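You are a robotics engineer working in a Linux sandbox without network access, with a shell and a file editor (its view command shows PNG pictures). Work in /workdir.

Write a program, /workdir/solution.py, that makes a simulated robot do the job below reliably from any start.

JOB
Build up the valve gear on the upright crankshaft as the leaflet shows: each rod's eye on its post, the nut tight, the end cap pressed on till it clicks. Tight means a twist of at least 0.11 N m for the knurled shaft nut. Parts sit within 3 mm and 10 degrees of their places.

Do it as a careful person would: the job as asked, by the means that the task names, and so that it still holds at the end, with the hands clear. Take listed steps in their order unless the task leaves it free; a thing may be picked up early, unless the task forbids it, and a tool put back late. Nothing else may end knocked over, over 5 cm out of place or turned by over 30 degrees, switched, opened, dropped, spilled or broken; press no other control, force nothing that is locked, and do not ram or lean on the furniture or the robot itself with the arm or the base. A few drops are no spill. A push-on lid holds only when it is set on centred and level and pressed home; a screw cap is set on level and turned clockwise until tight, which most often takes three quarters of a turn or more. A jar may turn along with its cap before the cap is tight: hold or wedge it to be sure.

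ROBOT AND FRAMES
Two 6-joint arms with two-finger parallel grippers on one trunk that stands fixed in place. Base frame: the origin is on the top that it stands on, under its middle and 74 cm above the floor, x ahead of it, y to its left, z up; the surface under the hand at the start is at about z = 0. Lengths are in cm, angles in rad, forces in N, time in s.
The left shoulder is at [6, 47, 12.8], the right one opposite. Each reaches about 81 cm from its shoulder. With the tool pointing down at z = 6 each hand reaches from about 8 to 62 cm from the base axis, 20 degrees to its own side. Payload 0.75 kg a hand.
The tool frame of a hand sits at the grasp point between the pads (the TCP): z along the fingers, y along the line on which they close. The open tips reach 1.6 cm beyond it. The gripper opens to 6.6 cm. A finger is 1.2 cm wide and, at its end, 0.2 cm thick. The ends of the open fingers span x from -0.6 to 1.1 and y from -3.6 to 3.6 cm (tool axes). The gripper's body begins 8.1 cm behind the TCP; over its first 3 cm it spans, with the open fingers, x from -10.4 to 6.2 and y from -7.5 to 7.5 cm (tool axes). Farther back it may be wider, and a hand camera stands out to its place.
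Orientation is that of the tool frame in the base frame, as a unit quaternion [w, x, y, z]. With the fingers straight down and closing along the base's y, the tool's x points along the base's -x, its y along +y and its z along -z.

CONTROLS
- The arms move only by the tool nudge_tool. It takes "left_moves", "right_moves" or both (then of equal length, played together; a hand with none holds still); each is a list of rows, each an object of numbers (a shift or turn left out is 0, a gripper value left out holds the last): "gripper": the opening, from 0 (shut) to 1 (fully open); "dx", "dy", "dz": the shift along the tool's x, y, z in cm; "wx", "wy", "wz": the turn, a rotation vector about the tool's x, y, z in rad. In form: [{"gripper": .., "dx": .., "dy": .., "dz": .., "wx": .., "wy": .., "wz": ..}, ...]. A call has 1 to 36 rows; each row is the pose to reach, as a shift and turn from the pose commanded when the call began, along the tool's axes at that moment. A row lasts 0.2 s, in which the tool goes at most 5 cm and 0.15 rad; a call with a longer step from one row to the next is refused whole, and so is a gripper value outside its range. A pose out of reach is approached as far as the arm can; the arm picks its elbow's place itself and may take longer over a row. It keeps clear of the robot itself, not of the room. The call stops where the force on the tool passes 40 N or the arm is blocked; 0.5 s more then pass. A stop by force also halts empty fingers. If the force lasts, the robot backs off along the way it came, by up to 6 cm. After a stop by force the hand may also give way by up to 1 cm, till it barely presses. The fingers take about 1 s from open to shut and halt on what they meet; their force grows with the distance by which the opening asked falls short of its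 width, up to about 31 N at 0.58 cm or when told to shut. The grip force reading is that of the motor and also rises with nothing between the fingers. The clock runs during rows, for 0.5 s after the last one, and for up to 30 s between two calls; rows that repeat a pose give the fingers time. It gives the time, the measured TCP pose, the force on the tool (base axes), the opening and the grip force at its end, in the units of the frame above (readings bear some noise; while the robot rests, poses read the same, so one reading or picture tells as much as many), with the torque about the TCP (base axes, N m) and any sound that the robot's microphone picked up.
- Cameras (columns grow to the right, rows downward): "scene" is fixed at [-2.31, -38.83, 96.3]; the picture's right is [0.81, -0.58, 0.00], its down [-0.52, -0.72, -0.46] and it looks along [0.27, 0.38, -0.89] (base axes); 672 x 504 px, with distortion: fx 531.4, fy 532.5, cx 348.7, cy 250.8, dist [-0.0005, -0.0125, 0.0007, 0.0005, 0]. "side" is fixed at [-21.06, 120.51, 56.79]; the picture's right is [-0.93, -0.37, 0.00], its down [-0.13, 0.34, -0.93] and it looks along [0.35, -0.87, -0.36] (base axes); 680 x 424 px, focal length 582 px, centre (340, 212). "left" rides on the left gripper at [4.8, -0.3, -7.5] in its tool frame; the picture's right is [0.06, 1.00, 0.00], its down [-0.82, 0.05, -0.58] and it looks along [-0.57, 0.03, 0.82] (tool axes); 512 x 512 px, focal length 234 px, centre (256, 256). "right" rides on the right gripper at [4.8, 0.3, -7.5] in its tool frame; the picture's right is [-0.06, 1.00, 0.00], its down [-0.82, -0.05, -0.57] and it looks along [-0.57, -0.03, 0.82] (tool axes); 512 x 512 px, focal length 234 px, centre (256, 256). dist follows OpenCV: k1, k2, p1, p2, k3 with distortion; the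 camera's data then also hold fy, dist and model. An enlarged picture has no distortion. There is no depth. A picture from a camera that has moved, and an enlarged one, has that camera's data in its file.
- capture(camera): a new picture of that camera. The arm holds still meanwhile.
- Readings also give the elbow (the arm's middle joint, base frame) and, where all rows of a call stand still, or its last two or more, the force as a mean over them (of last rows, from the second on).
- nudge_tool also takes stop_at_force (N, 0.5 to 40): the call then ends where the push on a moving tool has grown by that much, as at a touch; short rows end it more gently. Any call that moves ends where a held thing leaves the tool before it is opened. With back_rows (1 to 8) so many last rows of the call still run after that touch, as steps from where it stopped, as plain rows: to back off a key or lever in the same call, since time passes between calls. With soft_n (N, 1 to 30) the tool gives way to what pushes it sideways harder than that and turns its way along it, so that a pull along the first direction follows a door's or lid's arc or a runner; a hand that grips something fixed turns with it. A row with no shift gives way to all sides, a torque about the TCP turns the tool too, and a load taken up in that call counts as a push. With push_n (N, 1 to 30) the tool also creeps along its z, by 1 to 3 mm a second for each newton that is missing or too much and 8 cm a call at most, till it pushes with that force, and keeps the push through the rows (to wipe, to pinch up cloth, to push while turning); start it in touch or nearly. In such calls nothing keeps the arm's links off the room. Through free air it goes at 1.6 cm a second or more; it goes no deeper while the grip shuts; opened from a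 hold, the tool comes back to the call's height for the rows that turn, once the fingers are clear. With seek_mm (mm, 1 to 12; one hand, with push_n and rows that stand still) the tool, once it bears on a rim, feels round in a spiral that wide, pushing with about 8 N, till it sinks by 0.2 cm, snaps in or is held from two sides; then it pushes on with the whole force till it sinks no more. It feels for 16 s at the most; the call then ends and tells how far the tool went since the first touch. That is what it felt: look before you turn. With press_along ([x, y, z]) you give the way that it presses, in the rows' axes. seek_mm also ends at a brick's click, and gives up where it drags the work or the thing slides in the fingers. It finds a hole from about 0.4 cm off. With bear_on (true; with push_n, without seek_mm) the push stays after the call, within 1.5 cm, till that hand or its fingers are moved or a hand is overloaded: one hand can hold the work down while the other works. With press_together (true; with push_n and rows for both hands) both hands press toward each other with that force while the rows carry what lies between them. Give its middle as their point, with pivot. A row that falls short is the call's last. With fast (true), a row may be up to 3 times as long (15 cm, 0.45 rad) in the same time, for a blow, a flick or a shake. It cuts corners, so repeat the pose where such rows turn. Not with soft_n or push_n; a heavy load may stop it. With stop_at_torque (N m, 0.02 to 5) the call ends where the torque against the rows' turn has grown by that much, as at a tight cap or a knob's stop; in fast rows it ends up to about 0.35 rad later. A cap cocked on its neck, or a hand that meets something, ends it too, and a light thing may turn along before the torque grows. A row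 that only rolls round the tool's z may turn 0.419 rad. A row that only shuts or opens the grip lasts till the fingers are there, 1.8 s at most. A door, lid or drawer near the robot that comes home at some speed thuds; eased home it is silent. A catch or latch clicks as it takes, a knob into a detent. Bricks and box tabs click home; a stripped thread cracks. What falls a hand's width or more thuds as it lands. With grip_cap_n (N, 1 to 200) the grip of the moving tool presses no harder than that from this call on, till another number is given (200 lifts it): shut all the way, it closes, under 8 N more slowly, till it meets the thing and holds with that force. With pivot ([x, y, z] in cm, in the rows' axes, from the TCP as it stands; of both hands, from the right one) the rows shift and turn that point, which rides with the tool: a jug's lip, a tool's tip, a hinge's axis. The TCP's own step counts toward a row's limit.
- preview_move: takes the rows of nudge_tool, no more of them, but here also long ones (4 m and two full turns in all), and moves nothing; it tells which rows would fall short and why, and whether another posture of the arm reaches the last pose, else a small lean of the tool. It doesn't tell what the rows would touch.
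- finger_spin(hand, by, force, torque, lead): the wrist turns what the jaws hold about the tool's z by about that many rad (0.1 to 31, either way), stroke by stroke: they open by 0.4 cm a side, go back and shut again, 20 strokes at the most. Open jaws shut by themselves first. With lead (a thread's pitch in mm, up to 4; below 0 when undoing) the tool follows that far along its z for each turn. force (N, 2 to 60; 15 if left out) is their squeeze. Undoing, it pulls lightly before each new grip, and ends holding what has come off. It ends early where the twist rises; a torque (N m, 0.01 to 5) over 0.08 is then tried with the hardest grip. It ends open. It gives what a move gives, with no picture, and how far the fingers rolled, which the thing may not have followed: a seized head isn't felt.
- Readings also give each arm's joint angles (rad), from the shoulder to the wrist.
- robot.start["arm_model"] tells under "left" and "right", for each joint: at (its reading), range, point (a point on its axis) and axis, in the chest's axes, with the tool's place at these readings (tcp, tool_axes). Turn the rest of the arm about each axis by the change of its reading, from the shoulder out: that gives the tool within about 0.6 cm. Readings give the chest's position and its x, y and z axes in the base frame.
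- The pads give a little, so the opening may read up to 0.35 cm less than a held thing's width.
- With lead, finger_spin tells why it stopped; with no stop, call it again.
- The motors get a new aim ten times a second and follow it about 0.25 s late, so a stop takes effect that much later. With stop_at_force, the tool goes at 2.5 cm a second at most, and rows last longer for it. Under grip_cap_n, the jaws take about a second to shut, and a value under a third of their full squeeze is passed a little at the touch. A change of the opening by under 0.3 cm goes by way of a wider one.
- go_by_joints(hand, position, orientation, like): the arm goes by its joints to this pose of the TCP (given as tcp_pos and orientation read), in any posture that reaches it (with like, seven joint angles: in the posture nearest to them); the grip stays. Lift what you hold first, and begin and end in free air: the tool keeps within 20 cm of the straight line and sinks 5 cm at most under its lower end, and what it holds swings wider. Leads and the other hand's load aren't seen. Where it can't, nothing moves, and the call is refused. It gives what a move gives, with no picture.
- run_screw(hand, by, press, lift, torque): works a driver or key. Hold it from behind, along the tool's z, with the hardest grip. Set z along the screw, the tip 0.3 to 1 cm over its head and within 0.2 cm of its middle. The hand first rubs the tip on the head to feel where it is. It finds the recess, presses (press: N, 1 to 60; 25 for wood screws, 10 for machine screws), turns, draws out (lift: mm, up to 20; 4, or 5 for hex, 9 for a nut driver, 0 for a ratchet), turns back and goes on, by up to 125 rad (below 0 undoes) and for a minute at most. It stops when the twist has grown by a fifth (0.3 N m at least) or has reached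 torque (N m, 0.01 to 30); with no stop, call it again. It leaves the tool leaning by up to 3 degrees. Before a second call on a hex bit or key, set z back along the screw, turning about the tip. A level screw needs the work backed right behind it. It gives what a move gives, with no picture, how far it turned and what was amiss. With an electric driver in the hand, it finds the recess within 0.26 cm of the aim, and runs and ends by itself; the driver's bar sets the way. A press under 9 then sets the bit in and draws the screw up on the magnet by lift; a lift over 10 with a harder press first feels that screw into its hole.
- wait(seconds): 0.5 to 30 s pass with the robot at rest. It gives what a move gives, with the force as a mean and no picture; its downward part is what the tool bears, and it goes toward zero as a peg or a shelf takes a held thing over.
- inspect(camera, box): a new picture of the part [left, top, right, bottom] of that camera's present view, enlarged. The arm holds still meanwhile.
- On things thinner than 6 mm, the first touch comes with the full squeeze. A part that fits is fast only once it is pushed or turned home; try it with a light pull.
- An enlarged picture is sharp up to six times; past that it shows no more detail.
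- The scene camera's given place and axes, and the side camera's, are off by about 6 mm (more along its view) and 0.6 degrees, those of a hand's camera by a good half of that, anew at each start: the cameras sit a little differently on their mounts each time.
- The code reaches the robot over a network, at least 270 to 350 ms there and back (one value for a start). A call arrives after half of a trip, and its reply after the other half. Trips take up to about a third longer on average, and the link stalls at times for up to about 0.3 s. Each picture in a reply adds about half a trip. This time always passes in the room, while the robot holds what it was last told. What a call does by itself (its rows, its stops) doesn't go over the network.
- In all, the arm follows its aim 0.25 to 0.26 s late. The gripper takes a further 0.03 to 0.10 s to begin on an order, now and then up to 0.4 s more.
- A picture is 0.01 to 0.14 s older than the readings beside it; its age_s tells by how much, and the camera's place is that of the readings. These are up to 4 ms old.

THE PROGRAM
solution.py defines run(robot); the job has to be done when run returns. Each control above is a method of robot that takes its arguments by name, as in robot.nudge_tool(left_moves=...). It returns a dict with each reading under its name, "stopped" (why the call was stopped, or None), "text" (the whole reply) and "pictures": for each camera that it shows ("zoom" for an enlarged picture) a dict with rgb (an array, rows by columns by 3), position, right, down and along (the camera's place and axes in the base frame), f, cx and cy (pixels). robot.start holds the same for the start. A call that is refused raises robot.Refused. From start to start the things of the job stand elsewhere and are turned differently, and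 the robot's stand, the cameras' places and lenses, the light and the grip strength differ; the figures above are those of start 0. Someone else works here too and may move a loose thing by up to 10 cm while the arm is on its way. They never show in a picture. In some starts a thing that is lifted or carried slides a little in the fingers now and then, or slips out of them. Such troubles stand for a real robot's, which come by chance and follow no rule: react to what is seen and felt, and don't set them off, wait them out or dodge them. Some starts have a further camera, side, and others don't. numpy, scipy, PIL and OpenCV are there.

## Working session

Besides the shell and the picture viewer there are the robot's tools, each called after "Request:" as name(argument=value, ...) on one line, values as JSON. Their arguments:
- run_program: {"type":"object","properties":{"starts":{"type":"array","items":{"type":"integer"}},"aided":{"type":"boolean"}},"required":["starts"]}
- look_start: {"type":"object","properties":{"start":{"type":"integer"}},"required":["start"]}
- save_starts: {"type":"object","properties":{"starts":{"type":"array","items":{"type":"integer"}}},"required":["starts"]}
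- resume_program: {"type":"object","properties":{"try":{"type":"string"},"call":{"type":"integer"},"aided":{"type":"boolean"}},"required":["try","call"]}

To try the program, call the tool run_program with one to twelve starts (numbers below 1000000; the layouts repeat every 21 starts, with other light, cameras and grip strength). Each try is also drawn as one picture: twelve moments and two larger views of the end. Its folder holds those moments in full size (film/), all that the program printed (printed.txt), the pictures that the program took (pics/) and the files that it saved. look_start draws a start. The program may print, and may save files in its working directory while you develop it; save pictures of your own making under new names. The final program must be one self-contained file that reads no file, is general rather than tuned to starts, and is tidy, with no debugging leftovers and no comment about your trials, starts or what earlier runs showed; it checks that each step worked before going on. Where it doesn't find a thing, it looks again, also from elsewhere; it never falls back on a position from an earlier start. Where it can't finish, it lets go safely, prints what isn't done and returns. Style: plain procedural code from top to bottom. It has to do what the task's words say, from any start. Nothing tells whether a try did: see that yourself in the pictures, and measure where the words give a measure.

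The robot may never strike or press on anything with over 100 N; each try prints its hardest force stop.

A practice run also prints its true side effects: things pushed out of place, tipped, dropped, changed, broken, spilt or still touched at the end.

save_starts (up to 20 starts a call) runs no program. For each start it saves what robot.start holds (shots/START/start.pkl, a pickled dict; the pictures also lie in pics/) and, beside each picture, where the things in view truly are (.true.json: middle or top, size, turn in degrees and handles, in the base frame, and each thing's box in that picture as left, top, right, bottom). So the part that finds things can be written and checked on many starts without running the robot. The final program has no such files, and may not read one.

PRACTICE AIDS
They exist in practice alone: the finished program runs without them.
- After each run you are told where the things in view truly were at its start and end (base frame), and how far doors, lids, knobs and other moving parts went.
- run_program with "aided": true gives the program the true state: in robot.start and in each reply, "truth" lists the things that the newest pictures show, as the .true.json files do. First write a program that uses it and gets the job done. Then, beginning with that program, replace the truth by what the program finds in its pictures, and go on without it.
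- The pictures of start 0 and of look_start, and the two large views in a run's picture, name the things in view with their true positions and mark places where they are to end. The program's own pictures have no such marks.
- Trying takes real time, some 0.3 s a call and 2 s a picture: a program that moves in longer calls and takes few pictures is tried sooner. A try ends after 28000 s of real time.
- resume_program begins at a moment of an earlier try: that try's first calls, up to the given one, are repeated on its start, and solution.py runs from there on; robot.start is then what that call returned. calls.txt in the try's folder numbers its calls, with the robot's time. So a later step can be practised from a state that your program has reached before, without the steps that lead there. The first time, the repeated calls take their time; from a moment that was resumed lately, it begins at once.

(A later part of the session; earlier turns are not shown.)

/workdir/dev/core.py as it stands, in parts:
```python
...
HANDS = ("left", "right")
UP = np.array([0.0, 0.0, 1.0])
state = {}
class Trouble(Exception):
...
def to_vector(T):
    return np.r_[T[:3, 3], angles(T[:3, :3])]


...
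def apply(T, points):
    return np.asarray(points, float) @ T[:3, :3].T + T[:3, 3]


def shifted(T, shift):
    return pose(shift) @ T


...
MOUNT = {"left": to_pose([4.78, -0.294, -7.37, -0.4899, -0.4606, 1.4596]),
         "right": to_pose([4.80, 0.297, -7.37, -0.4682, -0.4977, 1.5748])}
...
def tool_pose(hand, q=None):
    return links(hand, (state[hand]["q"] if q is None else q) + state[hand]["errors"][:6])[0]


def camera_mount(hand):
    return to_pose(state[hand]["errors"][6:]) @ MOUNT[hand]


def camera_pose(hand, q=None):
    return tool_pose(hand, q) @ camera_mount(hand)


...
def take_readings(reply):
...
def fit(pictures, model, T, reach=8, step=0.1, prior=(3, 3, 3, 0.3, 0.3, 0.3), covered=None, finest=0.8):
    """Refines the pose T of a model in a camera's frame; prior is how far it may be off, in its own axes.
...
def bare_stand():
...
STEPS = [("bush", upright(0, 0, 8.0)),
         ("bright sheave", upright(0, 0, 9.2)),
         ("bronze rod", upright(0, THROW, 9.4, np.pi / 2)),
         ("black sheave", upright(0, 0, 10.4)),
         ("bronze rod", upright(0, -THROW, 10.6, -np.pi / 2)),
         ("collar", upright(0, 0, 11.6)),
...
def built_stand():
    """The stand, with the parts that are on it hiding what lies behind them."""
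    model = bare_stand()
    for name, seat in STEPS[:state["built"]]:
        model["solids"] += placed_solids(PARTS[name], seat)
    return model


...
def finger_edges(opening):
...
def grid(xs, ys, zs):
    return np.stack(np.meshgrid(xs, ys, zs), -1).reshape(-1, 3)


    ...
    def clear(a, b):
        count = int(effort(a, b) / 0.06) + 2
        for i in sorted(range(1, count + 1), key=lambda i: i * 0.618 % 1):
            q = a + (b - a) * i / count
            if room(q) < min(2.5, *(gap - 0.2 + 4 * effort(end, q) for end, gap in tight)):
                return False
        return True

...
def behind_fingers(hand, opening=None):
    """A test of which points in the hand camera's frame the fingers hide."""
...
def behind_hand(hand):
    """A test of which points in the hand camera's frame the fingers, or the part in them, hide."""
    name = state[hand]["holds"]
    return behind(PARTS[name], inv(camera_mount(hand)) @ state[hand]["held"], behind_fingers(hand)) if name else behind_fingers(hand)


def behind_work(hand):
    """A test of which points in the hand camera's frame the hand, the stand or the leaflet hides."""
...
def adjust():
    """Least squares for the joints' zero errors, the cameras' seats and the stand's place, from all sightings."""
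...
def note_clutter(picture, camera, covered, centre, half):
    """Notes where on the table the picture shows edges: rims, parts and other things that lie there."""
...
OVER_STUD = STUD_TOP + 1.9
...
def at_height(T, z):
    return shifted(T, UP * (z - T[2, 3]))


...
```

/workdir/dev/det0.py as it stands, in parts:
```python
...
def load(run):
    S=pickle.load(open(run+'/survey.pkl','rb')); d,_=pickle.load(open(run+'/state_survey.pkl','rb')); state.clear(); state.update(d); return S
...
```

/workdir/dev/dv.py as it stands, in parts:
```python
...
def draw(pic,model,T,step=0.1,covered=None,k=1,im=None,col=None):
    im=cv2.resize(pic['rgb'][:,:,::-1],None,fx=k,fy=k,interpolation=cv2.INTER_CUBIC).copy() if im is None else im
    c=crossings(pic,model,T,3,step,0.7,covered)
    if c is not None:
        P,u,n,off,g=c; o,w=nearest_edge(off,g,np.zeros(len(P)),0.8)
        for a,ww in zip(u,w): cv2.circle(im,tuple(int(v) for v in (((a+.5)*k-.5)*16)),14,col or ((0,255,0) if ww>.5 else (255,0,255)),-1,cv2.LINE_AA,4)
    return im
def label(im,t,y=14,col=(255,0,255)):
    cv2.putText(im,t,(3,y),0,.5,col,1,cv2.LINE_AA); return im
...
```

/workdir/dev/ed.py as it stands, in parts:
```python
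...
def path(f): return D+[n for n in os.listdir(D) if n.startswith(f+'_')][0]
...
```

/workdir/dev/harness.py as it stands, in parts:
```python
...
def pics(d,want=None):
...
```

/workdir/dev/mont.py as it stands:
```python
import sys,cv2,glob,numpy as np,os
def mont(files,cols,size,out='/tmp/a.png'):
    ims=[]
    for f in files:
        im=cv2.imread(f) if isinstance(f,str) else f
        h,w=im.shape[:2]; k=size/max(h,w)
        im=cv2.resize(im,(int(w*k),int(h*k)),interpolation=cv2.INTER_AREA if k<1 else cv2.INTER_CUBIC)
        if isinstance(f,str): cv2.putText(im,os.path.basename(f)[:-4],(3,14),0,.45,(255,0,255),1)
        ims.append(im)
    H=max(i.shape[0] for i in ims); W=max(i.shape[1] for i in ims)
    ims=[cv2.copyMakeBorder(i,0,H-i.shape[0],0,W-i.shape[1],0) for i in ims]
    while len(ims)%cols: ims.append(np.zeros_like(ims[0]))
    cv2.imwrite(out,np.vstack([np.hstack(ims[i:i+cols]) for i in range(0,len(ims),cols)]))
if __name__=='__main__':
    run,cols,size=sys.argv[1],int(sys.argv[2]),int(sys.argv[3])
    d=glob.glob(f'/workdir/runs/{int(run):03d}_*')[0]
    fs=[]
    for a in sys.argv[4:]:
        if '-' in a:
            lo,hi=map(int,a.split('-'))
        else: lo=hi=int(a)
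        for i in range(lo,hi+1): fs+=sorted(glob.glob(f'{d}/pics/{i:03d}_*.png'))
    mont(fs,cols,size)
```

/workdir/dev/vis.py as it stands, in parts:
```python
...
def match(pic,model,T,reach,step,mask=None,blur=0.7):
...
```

View /tmp/a.png

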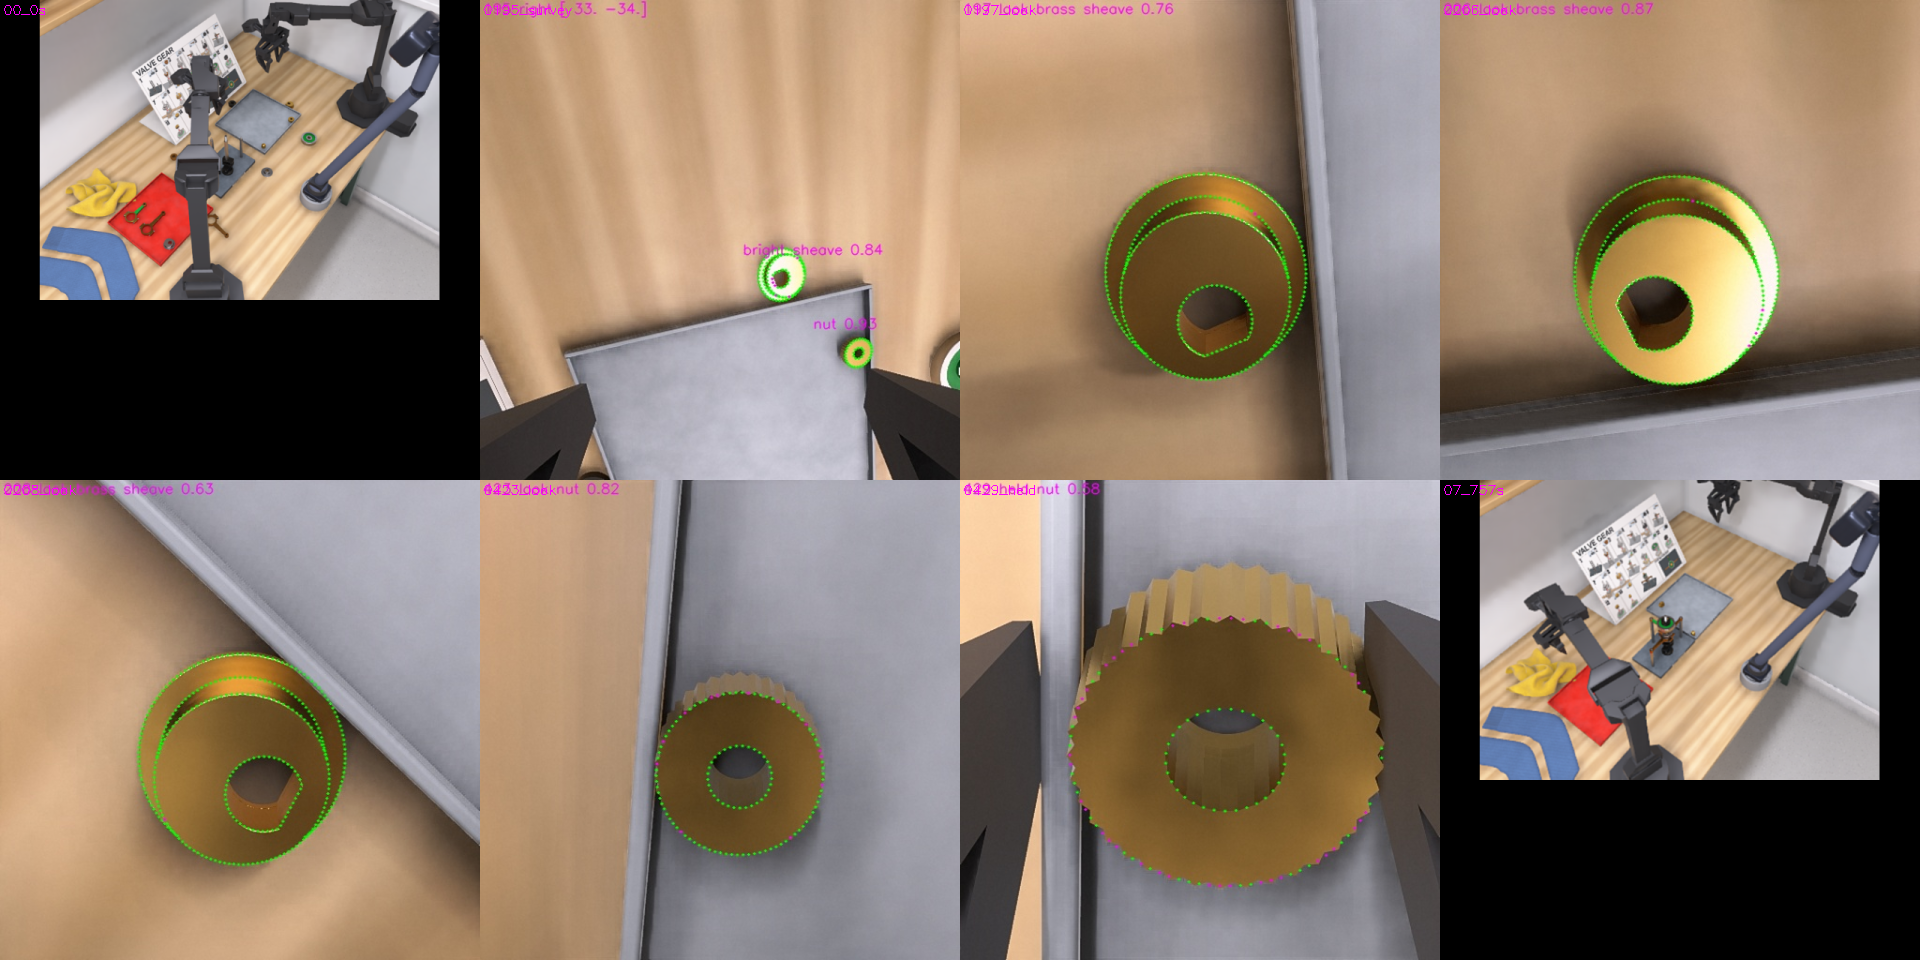

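```bash
cd /workdir; cat > /tmp/c.py <<'EOF'
import sys; sys.path.insert(0,'/workdir/dev')
import mont,glob,pickle,numpy as np,harness,core,json
from core import *
import dev_tools
np.set_printoptions(precision=3,suppress=True,linewidth=200)
def cmap(c,centre,half,k):
    im=np.full((int(2*half*k),int(2*half*k),3),255,np.uint8)
    for p in c:
        u=((centre-p)*k+half*k)[::-1].astype(int); cv2.circle(im,tuple(u.tolist()),1,(0,0,0),-1)
    return im
ims=[]
for run,step,ns in (('016_start3',6,(197,206,208)),('016_start3',11,(423,)),('016_start1',9,(357,359))):
    d,_=pickle.load(open(f'runs/{run}/state_step{step}.pkl','rb')); state.clear(); state.update(d)
    if step!=11: ims.append(cmap(state['clutter'],np.array([30,0]),50,6))
    for p in harness.pics('runs/'+run,ns):
        h=p['cam']; take_readings(p['read']); cam=camera_pose(h); c=tool_pose(h)[:3,3]
        note_clutter(p,cam,behind_work(h),c,5)
        ims+= [p['rgb'][:,:,::-1].copy(),cmap(state['clutter'],c[:2],8,30)]
mont.mont(ims,5,400)
print([t for t in json.load(open('shots/3/pics/000_scene.true.json')) if 'tray' in t['name']] )
EOF
python3 /tmp/c.py
```

```text
Traceback (most recent call last):
  File "/tmp/c.py", line 20, in <module>
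    print([t for t in json.load(open('shots/3/pics/000_scene.true.json')) if 'tray' in t['name']] )
                                                                                       ~^^^^^^^^
TypeError: string indices must be integers, not 'str'
```

View /tmp/a.png

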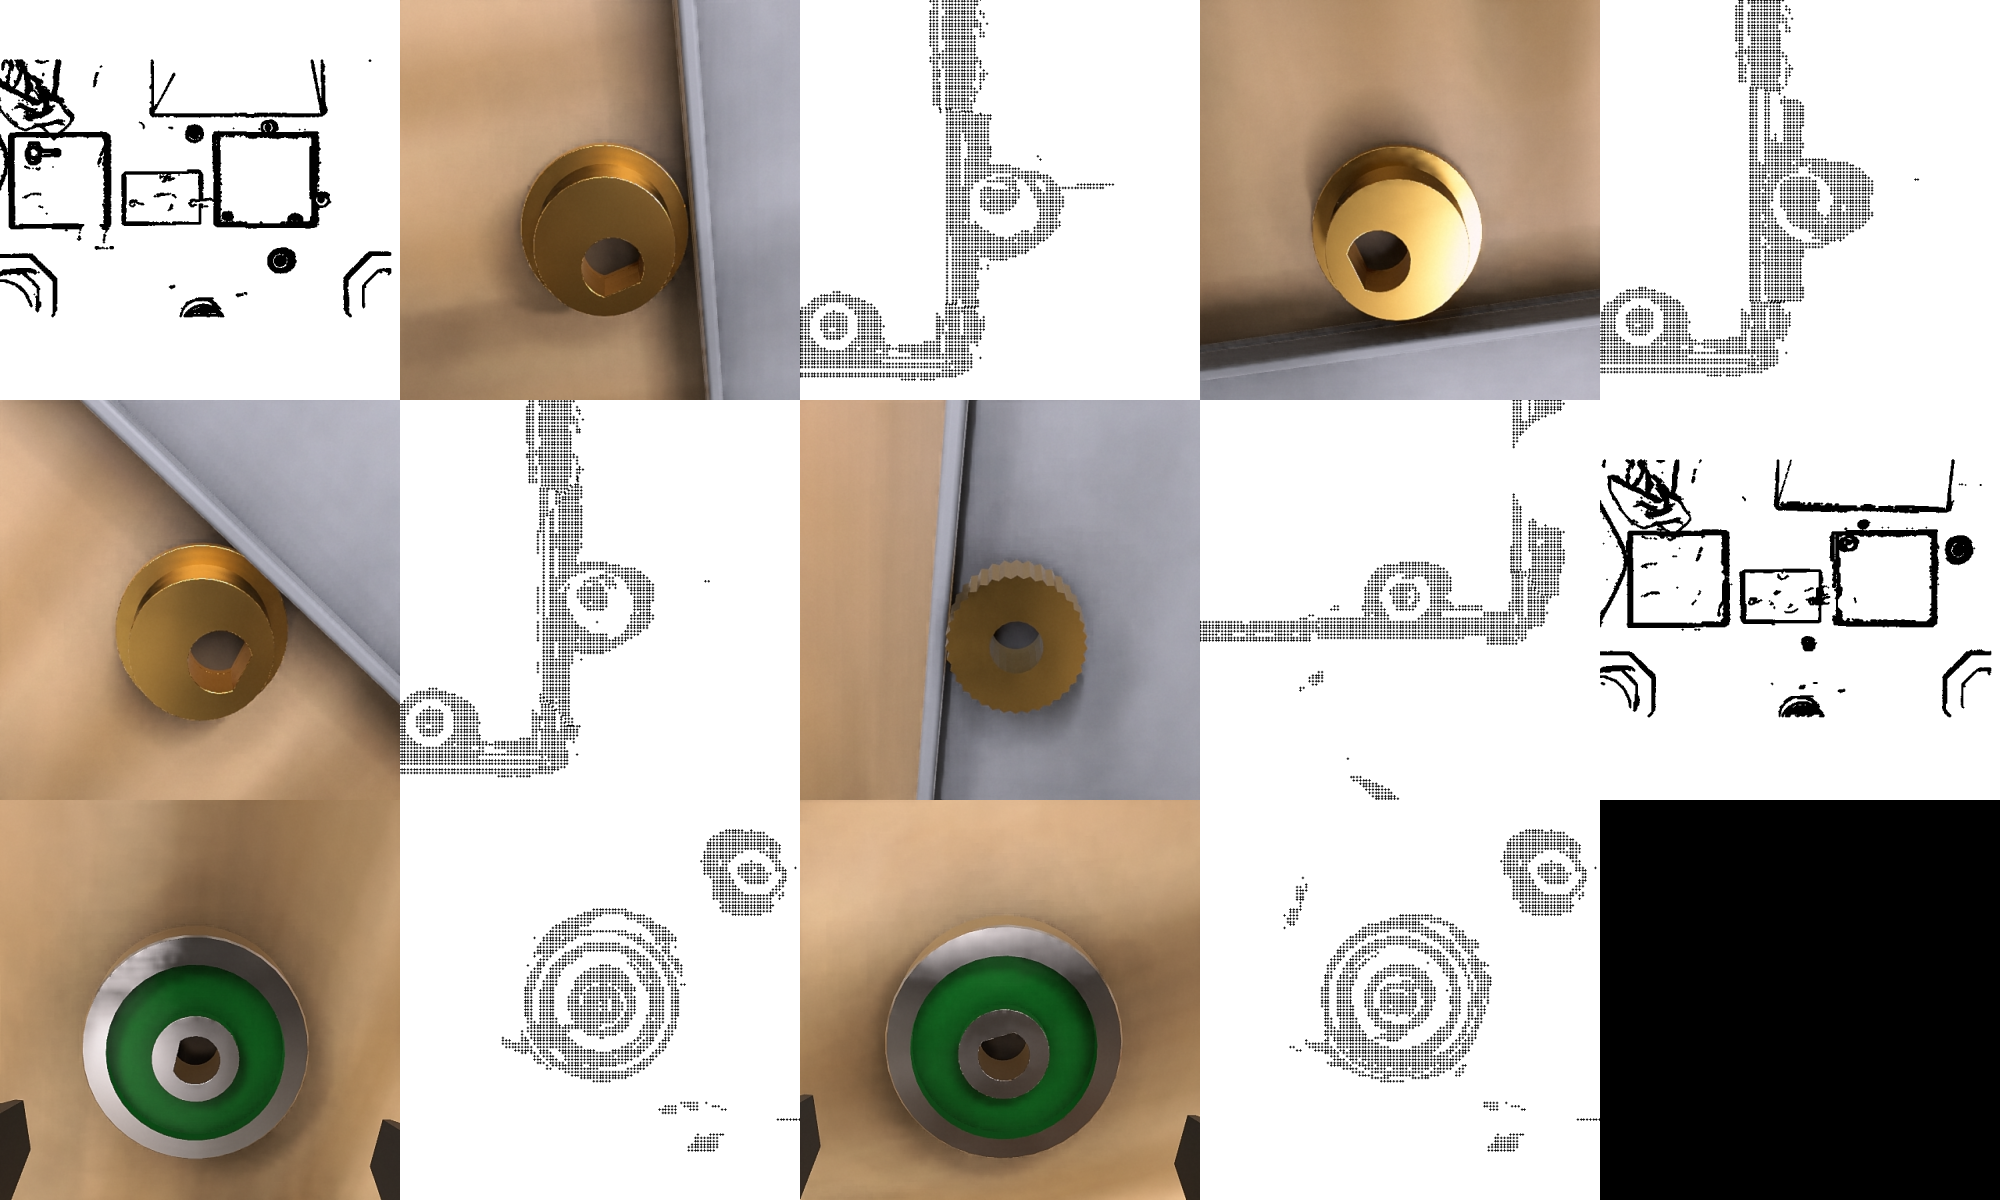

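```bash
cd /workdir; cat > dev/stats.py <<'EOF'
import sys,re,glob,numpy as np,collections
np.set_printoptions(precision=2,suppress=True,linewidth=220)
runs=[r for a in sys.argv[1:] for r in sorted(glob.glob(f'/workdir/runs/{int(a):03d}_*'))]
vec=lambda s:np.array(s.split(),float)
sc=collections.defaultdict(list); pk=collections.defaultdict(list); off=collections.defaultdict(list)
for r in runs:
    t=open(r+'/out.txt').read(); st=[]; cur=collections.Counter()
    for l in t.split('\n'):
        m=re.match(r'\[\d+\] (stand|look|held|seat) ([a-z ]*?) ?(-?\d\.\d\d) \[([^\]]*)\]',l)
        if m:
            sc[m[1],m[2]].append(float(m[3])); off[m[1],m[2]].append(vec(m[4]))
            if m[1]=='stand': st.append(np.hypot(*vec(m[4])[:2]))
        m=re.match(r'\[\d+\] peck (\d+\.\d)',l)
        if m: cur[m[1]]+=1
        m=re.match(r'\[\d+\] DONE (\d+) (.*)',l)
        if m: pk[int(m[1]),m[2]].append('/'.join(map(str,cur.values()))); cur=collections.Counter()
    print(r[14:],'stand',np.array(st))
for k in sorted(sc):
    o=np.array(off[k]); print(k,len(sc[k]),'score min %.2f 10%% %.2f med %.2f'%tuple(np.percentile(sc[k],[0,10,50])),'' if k[0]=='look' else 'max off %s'%abs(o).max(0))
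for k in sorted(pk): print(k,' '.join(pk[k]))
EOF
python3 dev/stats.py 16
cat > /tmp/f.py <<'EOF'
import sys; sys.path.insert(0,'/workdir/dev')
import mont,glob,pickle,numpy as np,harness,core,json,dv
from core import *
np.set_printoptions(precision=3,suppress=True,linewidth=200)
ims=[]
for s in (2,1,7):
    run=f'runs/016_start{s}'; d,_=pickle.load(open(f'{run}/state_step0.pkl','rb')); state.clear(); state.update(d)
    L=harness.load(run); ns=[b[0] for a,b in zip(L[:40],L[1:40]) if a[1]=='inspect' and b[1]=='inspect']
    for p in harness.pics(run,ns):
        h=p['cam']; take_readings(p['read'])
        T,score,doubt=fit([p],finger_edges(state[h]['width']),inv(camera_mount(h)),14,0.1,[0.3]*3+[0.004]*3)
        print(s,h,score,to_vector(inv(T)@inv(MOUNT[h])))
        ims.append(dv.label(dv.draw(p,finger_edges(state[h]['width']),T,0.1,None),f'{s} {h} {score:.2f}'))
mont.mont(ims,3,500)
EOF
python3 /tmp/f.py
```

```text
016_start1 stand [0.24 0.03 0.12 0.03 0.11 0.08 0.07 0.1  0.11 0.06 0.06 0.12 0.03]
016_start2 stand [0.02 0.03 0.05 0.01 0.17 0.03 0.08 0.05 0.05 0.14 0.1  0.09 0.08]
016_start3 stand [0.1  0.06 0.19 0.28 0.02 0.16 0.15 0.08 0.04 0.14 0.11]
016_start5 stand [0.15 0.1  0.06 0.05 0.14 0.12 0.31 0.21 0.14 0.18 0.26 0.29 0.14 0.25]
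016_start7 stand [0.06 0.19 0.13 0.07 0.11 0.14 0.04 0.12 0.16 0.02 0.09 0.02 0.09]
016_start8 stand [0.15 0.03 0.11 0.04 0.02 0.19 0.14 0.07 0.2  0.06 0.07 0.1  0.13]
('held', 'black sheave') 6 score min 0.82 10% 0.83 med 0.84 max off [0.1  0.21 0.1  0.01 0.02 0.01]
('held', 'brass sheave') 19 score min 0.79 10% 0.79 med 0.82 max off [0.2  0.34 0.42 0.04 0.08 0.08]
('held', 'bright sheave') 8 score min 0.81 10% 0.81 med 0.82 max off [0.16 0.15 0.15 0.05 0.03 0.05]
('held', 'bronze rod') 24 score min 0.82 10% 0.83 med 0.84 max off [0.12 0.05 0.12 0.02 0.02 0.01]
('held', 'bush') 6 score min 0.81 10% 0.81 med 0.82 max off [0.08 0.06 0.47 0.04 0.04 0.  ]
('held', 'cap') 11 score min 0.78 10% 0.78 med 0.81 max off [0.08 0.13 0.5  0.01 0.02 0.01]
('held', 'collar') 34 score min 0.79 10% 0.80 med 0.83 max off [0.21 0.26 0.24 0.04 0.02 0.  ]
('held', 'coupling') 22 score min 0.81 10% 0.82 med 0.84 max off [0.13 0.25 0.25 0.02 0.04 0.05]
('held', 'flywheel') 14 score min 0.83 10% 0.84 med 0.85 max off [0.09 0.09 0.12 0.01 0.01 0.03]
('held', 'green rod') 15 score min 0.64 10% 0.69 med 0.77 max off [0.22 0.06 0.18 0.02 0.05 0.04]
('held', 'nut') 11 score min 0.52 10% 0.53 med 0.58 max off [0.18 0.15 0.09 0.14 0.05 0.  ]
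('look', 'black sheave') 7 score min 0.73 10% 0.77 med 0.80 
('look', 'brass sheave') 22 score min 0.63 10% 0.66 med 0.77 
('look', 'bright sheave') 11 score min 0.70 10% 0.73 med 0.82 
('look', 'bronze rod') 12 score min 0.76 10% 0.80 med 0.84 
('look', 'bush') 24 score min 0.00 10% 0.78 med 0.82 
('look', 'cap') 9 score min 0.73 10% 0.75 med 0.77 
('look', 'collar') 49 score min 0.59 10% 0.68 med 0.76 
('look', 'coupling') 19 score min 0.04 10% 0.80 med 0.84 
('look', 'flywheel') 34 score min 0.88 10% 0.92 med 0.92 
('look', 'green rod') 6 score min 0.86 10% 0.86 med 0.86 
('look', 'nut') 11 score min 0.65 10% 0.69 med 0.82 
('seat', 'black sheave') 6 score min 0.82 10% 0.82 med 0.83 max off [0.04 0.05 0.08 0.01 0.01 0.02]
('seat', 'brass sheave') 6 score min 0.77 10% 0.79 med 0.82 max off [0.03 0.25 0.09 0.01 0.01 0.04]
('seat', 'bright sheave') 6 score min 0.80 10% 0.81 med 0.82 max off [0.04 0.06 0.08 0.01 0.01 0.01]
('seat', 'bronze rod') 12 score min 0.76 10% 0.77 med 0.80 max off [0.1  0.15 0.05 0.02 0.03 0.01]
('seat', 'bush') 6 score min 0.81 10% 0.81 med 0.82 max off [0.06 0.08 0.04 0.01 0.01 0.  ]
('seat', 'cap') 5 score min 0.79 10% 0.79 med 0.79 max off [0.06 0.15 0.08 0.01 0.01 0.01]
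('seat', 'collar') 12 score min 0.80 10% 0.80 med 0.82 max off [0.08 0.15 0.12 0.01 0.01 0.  ]
('seat', 'coupling') 6 score min 0.81 10% 0.81 med 0.83 max off [0.07 0.24 0.07 0.01 0.01 0.02]
('seat', 'flywheel') 6 score min 0.82 10% 0.82 med 0.83 max off [0.07 0.23 0.11 0.01 0.   0.03]
('seat', 'green rod') 6 score min 0.71 10% 0.72 med 0.74 max off [0.06 0.23 0.05 0.01 0.02 0.  ]
('seat', 'nut') 10 score min 0.50 10% 0.50 med 0.56 max off [0.16 0.23 0.18 0.03 0.02 0.  ]
('stand', '') 77 score min 0.80 10% 0.82 med 0.84 max off [0.19 0.3  0.24 0.01 0.   0.01]
(0, 'bush') 1/1 1/1 1/1 1/1 1/1 1/1
(1, 'bright sheave') 1/1 1/1 1/1 1/1 1/1 1/1
(2, 'bronze rod') 1 1 1 1 1 1
(3, 'black sheave') 1/1 1/1 1/1 1/1 1/1 1/1
(4, 'bronze rod') 1 1 1 1 1 1
(5, 'collar') 1/1 1/1 1/1 1/1 1/1 1/1
(6, 'brass sheave') 1/1 1/1 1/1 1/4 1/1 1/2
(7, 'green rod') 1 1 1 4 1 1
(8, 'collar') 1/1 1/1 1/1 1/1 1/1 1/1
(9, 'flywheel') 1/1 1/1 1/1 1/1 1/1 1/1
(10, 'coupling') 1/1 1/1 1/1 2/4 1/1 1/1
(11, 'nut') 1 2 1 1 1
(12, 'cap') 1 1 1 1 1
2 left 0.866545325195505 [ 0.044  0.09  -0.071  0.005  0.002 -0.002]
2 right 0.5014985004011048 [-0.135  0.109 -0.875  0.003  0.012  0.001]
1 left 0.869042668453128 [ 0.2   -0.074 -0.314 -0.008 -0.002 -0.   ]
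1 right 0.8687462260480826 [ 0.461  0.149 -0.525  0.001 -0.002  0.003]
7 left 0.8504764751165452 [ 0.04  -0.14  -0.86  -0.005 -0.007  0.004]
7 right 0.8592355528917907 [-0.481  0.42   0.123 -0.001  0.002 -0.003]
```

View /tmp/a.png

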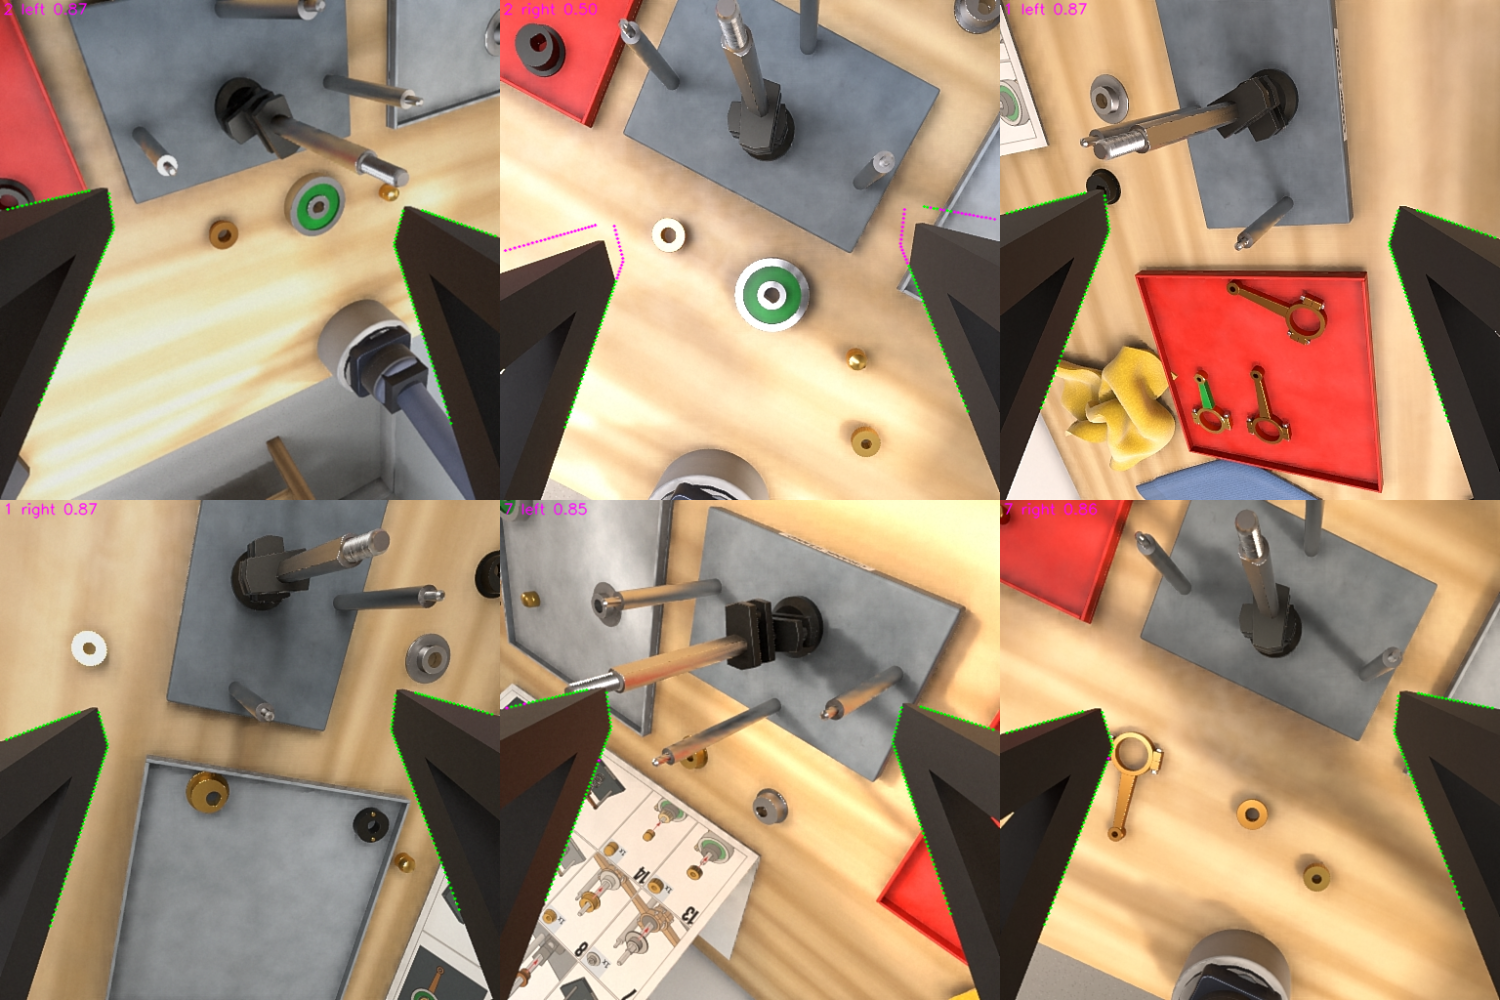

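```bash
cd /workdir; cat > /tmp/f.py <<'EOF'
import sys,re,time; sys.path.insert(0,'/workdir/dev')
import mont,glob,pickle,numpy as np,harness,core,json,dv
from core import *
np.set_printoptions(precision=3,suppress=True,linewidth=200)
def resid():
    out=[]
    for h,q,seen,w in state['sightings']:
        r=to_vector(inv(seen)@(inv(camera_mount(h)) if q is None else inv(camera_pose(h,q))@state['stand'])); out.append(h[0]+'%.1f'%(r@w@r))
    return ' '.join(out)
for s in (1,2,3,5,7,8):
    run=f'runs/016_start{s}'; d,_=pickle.load(open(f'{run}/state_step0.pkl','rb')); state.clear(); state.update(d)
    print(s,resid())
    L=harness.load(run); ns=[b[0] for a,b in zip(L[:40],L[1:40]) if a[1]=='inspect' and b[1]=='inspect']
    for p in harness.pics(run,[0]+ns):
        h=p['cam']
        if h not in HANDS: continue
        take_readings(p['read']); t0=time.time()
        F=[fit([p],finger_edges(state[h]['width']),inv(shifted(MOUNT[h],o)),14 if p['zoom'] else 8,0.1,[0.3]*3+[0.004]*3) for o in grid([-.5,0,.5],[0],[-.5,0,.5])]
        T,score,doubt=max(F,key=lambda f:f[1])
        print('  ',h,p['zoom'],np.array([f[1] for f in F]).round(2),to_vector(inv(T)@inv(MOUNT[h])),'%.1fs'%(time.time()-t0))
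        if s==2 and h=='right' and p['zoom']:
            state["sightings"].append((h, None, T, inv(doubt + np.diag([0.04] * 3 + [0.01] * 3) ** 2))); adjust(); print(resid(),state[h]['errors'])
EOF
python3 /tmp/f.py
cat > /tmp/g.py <<'EOF'
import sys,re,time; sys.path.insert(0,'/workdir/dev')
import glob,pickle,numpy as np,harness,core
from core import *
np.set_printoptions(precision=2,suppress=True,linewidth=200)
R={}
for s in (1,3,5,7):
    run=f'runs/016_start{s}'; t=open(run+'/out.txt').read(); S=pickle.load(open(f'{run}/state_step0.pkl','rb'))[0]['stand']
    marks=[(int(m[1]),t[:m.start()].count('DONE')) for m in re.finditer(r'\[(\d+)\] stand  ',t)]; marks=dict(marks)
    for p in harness.pics(run,marks):
        i=marks[p['n']]; d,_=pickle.load(open(f'{run}/state_step{i}.pkl','rb')); state.clear(); state.update(d); h=p['cam']; take_readings(p['read']); cam=camera_pose(h)
        name=STEPS[i][0]; state[h]['holds']=name; state[h]['held']=inv(tool_pose(h))@at_height(S@STEPS[i][1],OVER_STUD)
        for a in (0.003,0.01,0.03):
            T,sc,_=fit([p],built_stand(),inv(cam)@S,5,0.15,(0.3,0.3,0.3,a,a,0.03),behind_hand(h))
            R.setdefault((s,a),[]).append(norm((apply(cam@T,UP*17)-S[:3,3])[:2]))
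for k in R: print(k,np.array(R[k]),np.mean(R[k]).round(3))
EOF
python3 /tmp/g.py
```

```text
1 l1.8 l3.1 l2.9 l3.8 l17.0 l8.2 l2.8 r2.0 r2.0 r1.9 r0.3 r3.4 r0.3
   right False [0.56 0.56 0.55 0.85 0.85 0.85 0.85 0.85 0.85] [ 0.458  0.138 -0.513  0.    -0.001  0.001] 0.2s
   left False [0.54 0.57 0.72 0.86 0.86 0.86 0.86 0.86 0.56] [ 0.198 -0.065 -0.302 -0.003 -0.001  0.002] 0.2s
   left True [0.45 0.59 0.66 0.87 0.87 0.87 0.87 0.87 0.62] [ 0.201 -0.067 -0.318 -0.005 -0.002  0.002] 0.2s
   right True [0.41 0.48 0.51 0.87 0.87 0.68 0.87 0.87 0.87] [ 0.46   0.147 -0.525  0.001 -0.001  0.002] 0.2s
2 l1.5 l3.5 l9.0 l0.9 l1.1 l0.4 l1.4 r205.5 r87.6 r24.2 r41.8 r48.5
   right False [0.59 0.86 0.86 0.86 0.86 0.86 0.86 0.57 0.6 ] [-0.009  0.088 -0.048  0.001 -0.    -0.002] 0.2s
   left False [0.56 0.86 0.86 0.86 0.86 0.86 0.86 0.86 0.6 ] [ 0.032  0.087 -0.036  0.002  0.    -0.003] 0.1s
   left True [0.54 0.87 0.87 0.87 0.87 0.87 0.87 0.87 0.66] [ 0.043  0.087 -0.068  0.002  0.001 -0.003] 0.2s
   right True [0.87 0.87 0.87 0.87 0.87 0.87 0.87 0.87 0.65] [-0.004  0.092 -0.064  0.001  0.    -0.002] 0.2s
l1.5 l3.7 l9.2 l0.9 l0.8 l0.4 l1.6 r348.5 r57.5 r22.3 r33.3 r30.4 r37.5 [ 0.028  0.002  0.002 -0.021  0.008  0.016 -0.227  0.137 -0.156  0.003  0.009  0.   ]
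3 l6.0 l3.5 l2.9 l6.7 l2.0 l2.7 l1.1 r1.6 r4.7 r1.3 r1.6 r1.3 r0.7
   right False [0.47 0.86 0.86 0.86 0.86 0.86 0.86 0.86 0.59] [ 0.097 -0.011  0.038  0.003 -0.    -0.003] 0.2s
   left False [0.87 0.87 0.87 0.87 0.87 0.87 0.87 0.64 0.64] [-0.258 -0.04   0.109  0.     0.001 -0.001] 0.2s
   left True [0.87 0.87 0.87 0.87 0.87 0.87 0.87 0.7  0.53] [-0.253 -0.041  0.093 -0.001  0.    -0.002] 0.2s
   right True [0.48 0.87 0.87 0.87 0.87 0.87 0.87 0.87 0.62] [ 0.1   -0.007  0.025  0.005 -0.001 -0.002] 0.2s
5 l5.1 l2.5 l14.5 l8.6 l5.8 l12.3 l3.4 r2.7 r3.4 r3.1 r6.0 r11.5 r0.8
   right False [0.86 0.86 0.86 0.86 0.86 0.86 0.51 0.53 0.52] [-0.404 -0.061  0.403  0.004  0.    -0.005] 0.1s
   left False [0.61 0.62 0.86 0.86 0.86 0.86 0.86 0.86 0.57] [-0.013  0.026  0.129 -0.001 -0.002  0.002] 0.1s
   left True [0.5  0.83 0.83 0.83 0.83 0.83 0.83 0.83 0.6 ] [-0.002  0.027  0.081 -0.001 -0.004  0.002] 0.1s
   right True [0.87 0.87 0.87 0.87 0.87 0.87 0.6  0.65 0.66] [-0.397 -0.057  0.39   0.005 -0.001 -0.004] 0.1s
7 l2.8 l1.7 l3.2 l1.0 l0.9 l1.5 l5.1 r4.7 r3.1 r0.7 r1.2 r4.3 r0.2
   right False [0.87 0.87 0.87 0.67 0.69 0.44 0.47 0.46 0.47] [-0.486  0.419  0.127  0.     0.001 -0.003] 0.1s
   left False [0.86 0.86 0.79 0.86 0.86 0.86 0.59 0.6  0.58] [ 0.028 -0.135 -0.814 -0.003 -0.001  0.004] 0.1s
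   left True [0.71 0.71 0.7  0.86 0.86 0.64 0.63 0.64 0.64] [ 0.037 -0.139 -0.866 -0.004 -0.002  0.004] 0.1s
   right True [0.86 0.86 0.68 0.63 0.56 0.43 0.47 0.43 0.46] [-0.482  0.422  0.124  0.     0.001 -0.002] 0.1s
8 l1.8 l4.7 l1.4 l1.0 l5.0 l1.8 l1.8 r1.2 r0.8 r0.9 r2.6 r3.0 r0.8
   right False [0.86 0.85 0.86 0.6  0.6  0.48 0.45 0.45 0.4 ] [-0.515 -0.327  0.22  -0.001 -0.     0.004] 0.1s
   left False [0.55 0.57 0.58 0.86 0.86 0.86 0.86 0.86 0.86] [ 0.201 -0.293 -0.068  0.002  0.001 -0.001] 0.1s
   left True [0.53 0.57 0.68 0.87 0.87 0.87 0.87 0.87 0.64] [ 0.209 -0.292 -0.087  0.002  0.002 -0.001] 0.1s
   right True [0.86 0.86 0.86 0.63 0.86 0.64 0.42 0.41 0.4 ] [-0.509 -0.319  0.207  0.002 -0.001  0.005] 0.1s
(1, 0.003) [0.24 0.03 0.14 0.03 0.14 0.08 0.07 0.1  0.11 0.07 0.06 0.12 0.03] 0.095
(1, 0.01) [0.23 0.05 0.15 0.04 0.14 0.05 0.1  0.09 0.08 0.07 0.11 0.11 0.06] 0.099
(1, 0.03) [0.23 0.05 0.16 0.04 0.15 0.05 0.15 0.09 0.06 0.08 0.13 0.11 0.06] 0.105
(3, 0.003) [0.1  0.06 0.22 0.27 0.04 0.15 0.15 0.08 0.04 0.14 0.1 ] 0.123
(3, 0.01) [0.1  0.06 0.39 0.26 0.01 0.14 0.15 0.06 0.07 0.14 0.13] 0.136
(3, 0.03) [0.1  0.06 0.48 0.26 0.13 0.14 0.15 0.06 0.08 0.14 0.24] 0.165
(5, 0.003) [0.16 0.1  0.07 0.05 0.14 0.12 0.31 0.1  0.17 0.11 0.06 0.08 0.19 0.06] 0.122
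(5, 0.01) [0.18 0.11 0.1  0.05 0.14 0.14 0.3  0.1  0.17 0.16 0.03 0.13 0.23 0.08] 0.136
(5, 0.03) [0.18 0.11 0.11 0.05 0.13 0.15 0.3  0.1  0.17 0.17 0.04 0.14 0.24 0.08] 0.14
(7, 0.003) [0.06 0.19 0.13 0.07 0.1  0.13 0.05 0.13 0.15 0.02 0.09 0.02 0.08] 0.095
(7, 0.01) [0.06 0.16 0.12 0.07 0.06 0.12 0.06 0.09 0.16 0.06 0.21 0.03 0.07] 0.098
(7, 0.03) [0.06 0.14 0.15 0.07 0.12 0.12 0.06 0.09 0.17 0.15 0.21 0.04 0.07] 0.11
```

```bash
cd /workdir; cat > /tmp/f.py <<'EOF'
import sys,re,time; sys.path.insert(0,'/workdir/dev')
import mont,glob,pickle,numpy as np,harness,core,json,dv
from core import *
np.set_printoptions(precision=3,suppress=True,linewidth=200)
run=f'runs/016_start2'; d,_=pickle.load(open(f'{run}/state_step0.pkl','rb')); state.clear(); state.update(d)
S=state['sightings']; ims=[]
for p in harness.pics(run,range(1,30)):
    take_readings(p['read']); h=p['cam']
    m=[s for s in S if s[1] is not None and s[0]==h and norm(s[1]-state[h]['q'])<1e-3]
    if m and h=='right':
        T=m[0][2]; sc=fit([p],bare_stand(),T,1,0.15,(0.01,)*6,behind_fingers(h))[1]; print(p['n'],sc,(camera_pose(h)@T)[:3,3])
        ims.append(dv.label(dv.draw(p,bare_stand(),T,0.2,behind_fingers(h)),f'{p["n"]} {sc:.2f}'))
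mont.mont(ims[:3],3,650)
EOF
python3 /tmp/f.py
```

```text
19 0.7311752289458839 [27.985  9.002  0.091]
21 0.8325462770728291 [28.129  9.324  0.016]
23 0.8270379362935537 [27.862  9.285 -0.093]
25 0.829358522761626 [28.196  9.029  0.097]
27 0.8293586566020066 [28.039  9.163  0.032]
28 0.8246026952325614 [28.039  9.163  0.032]
```

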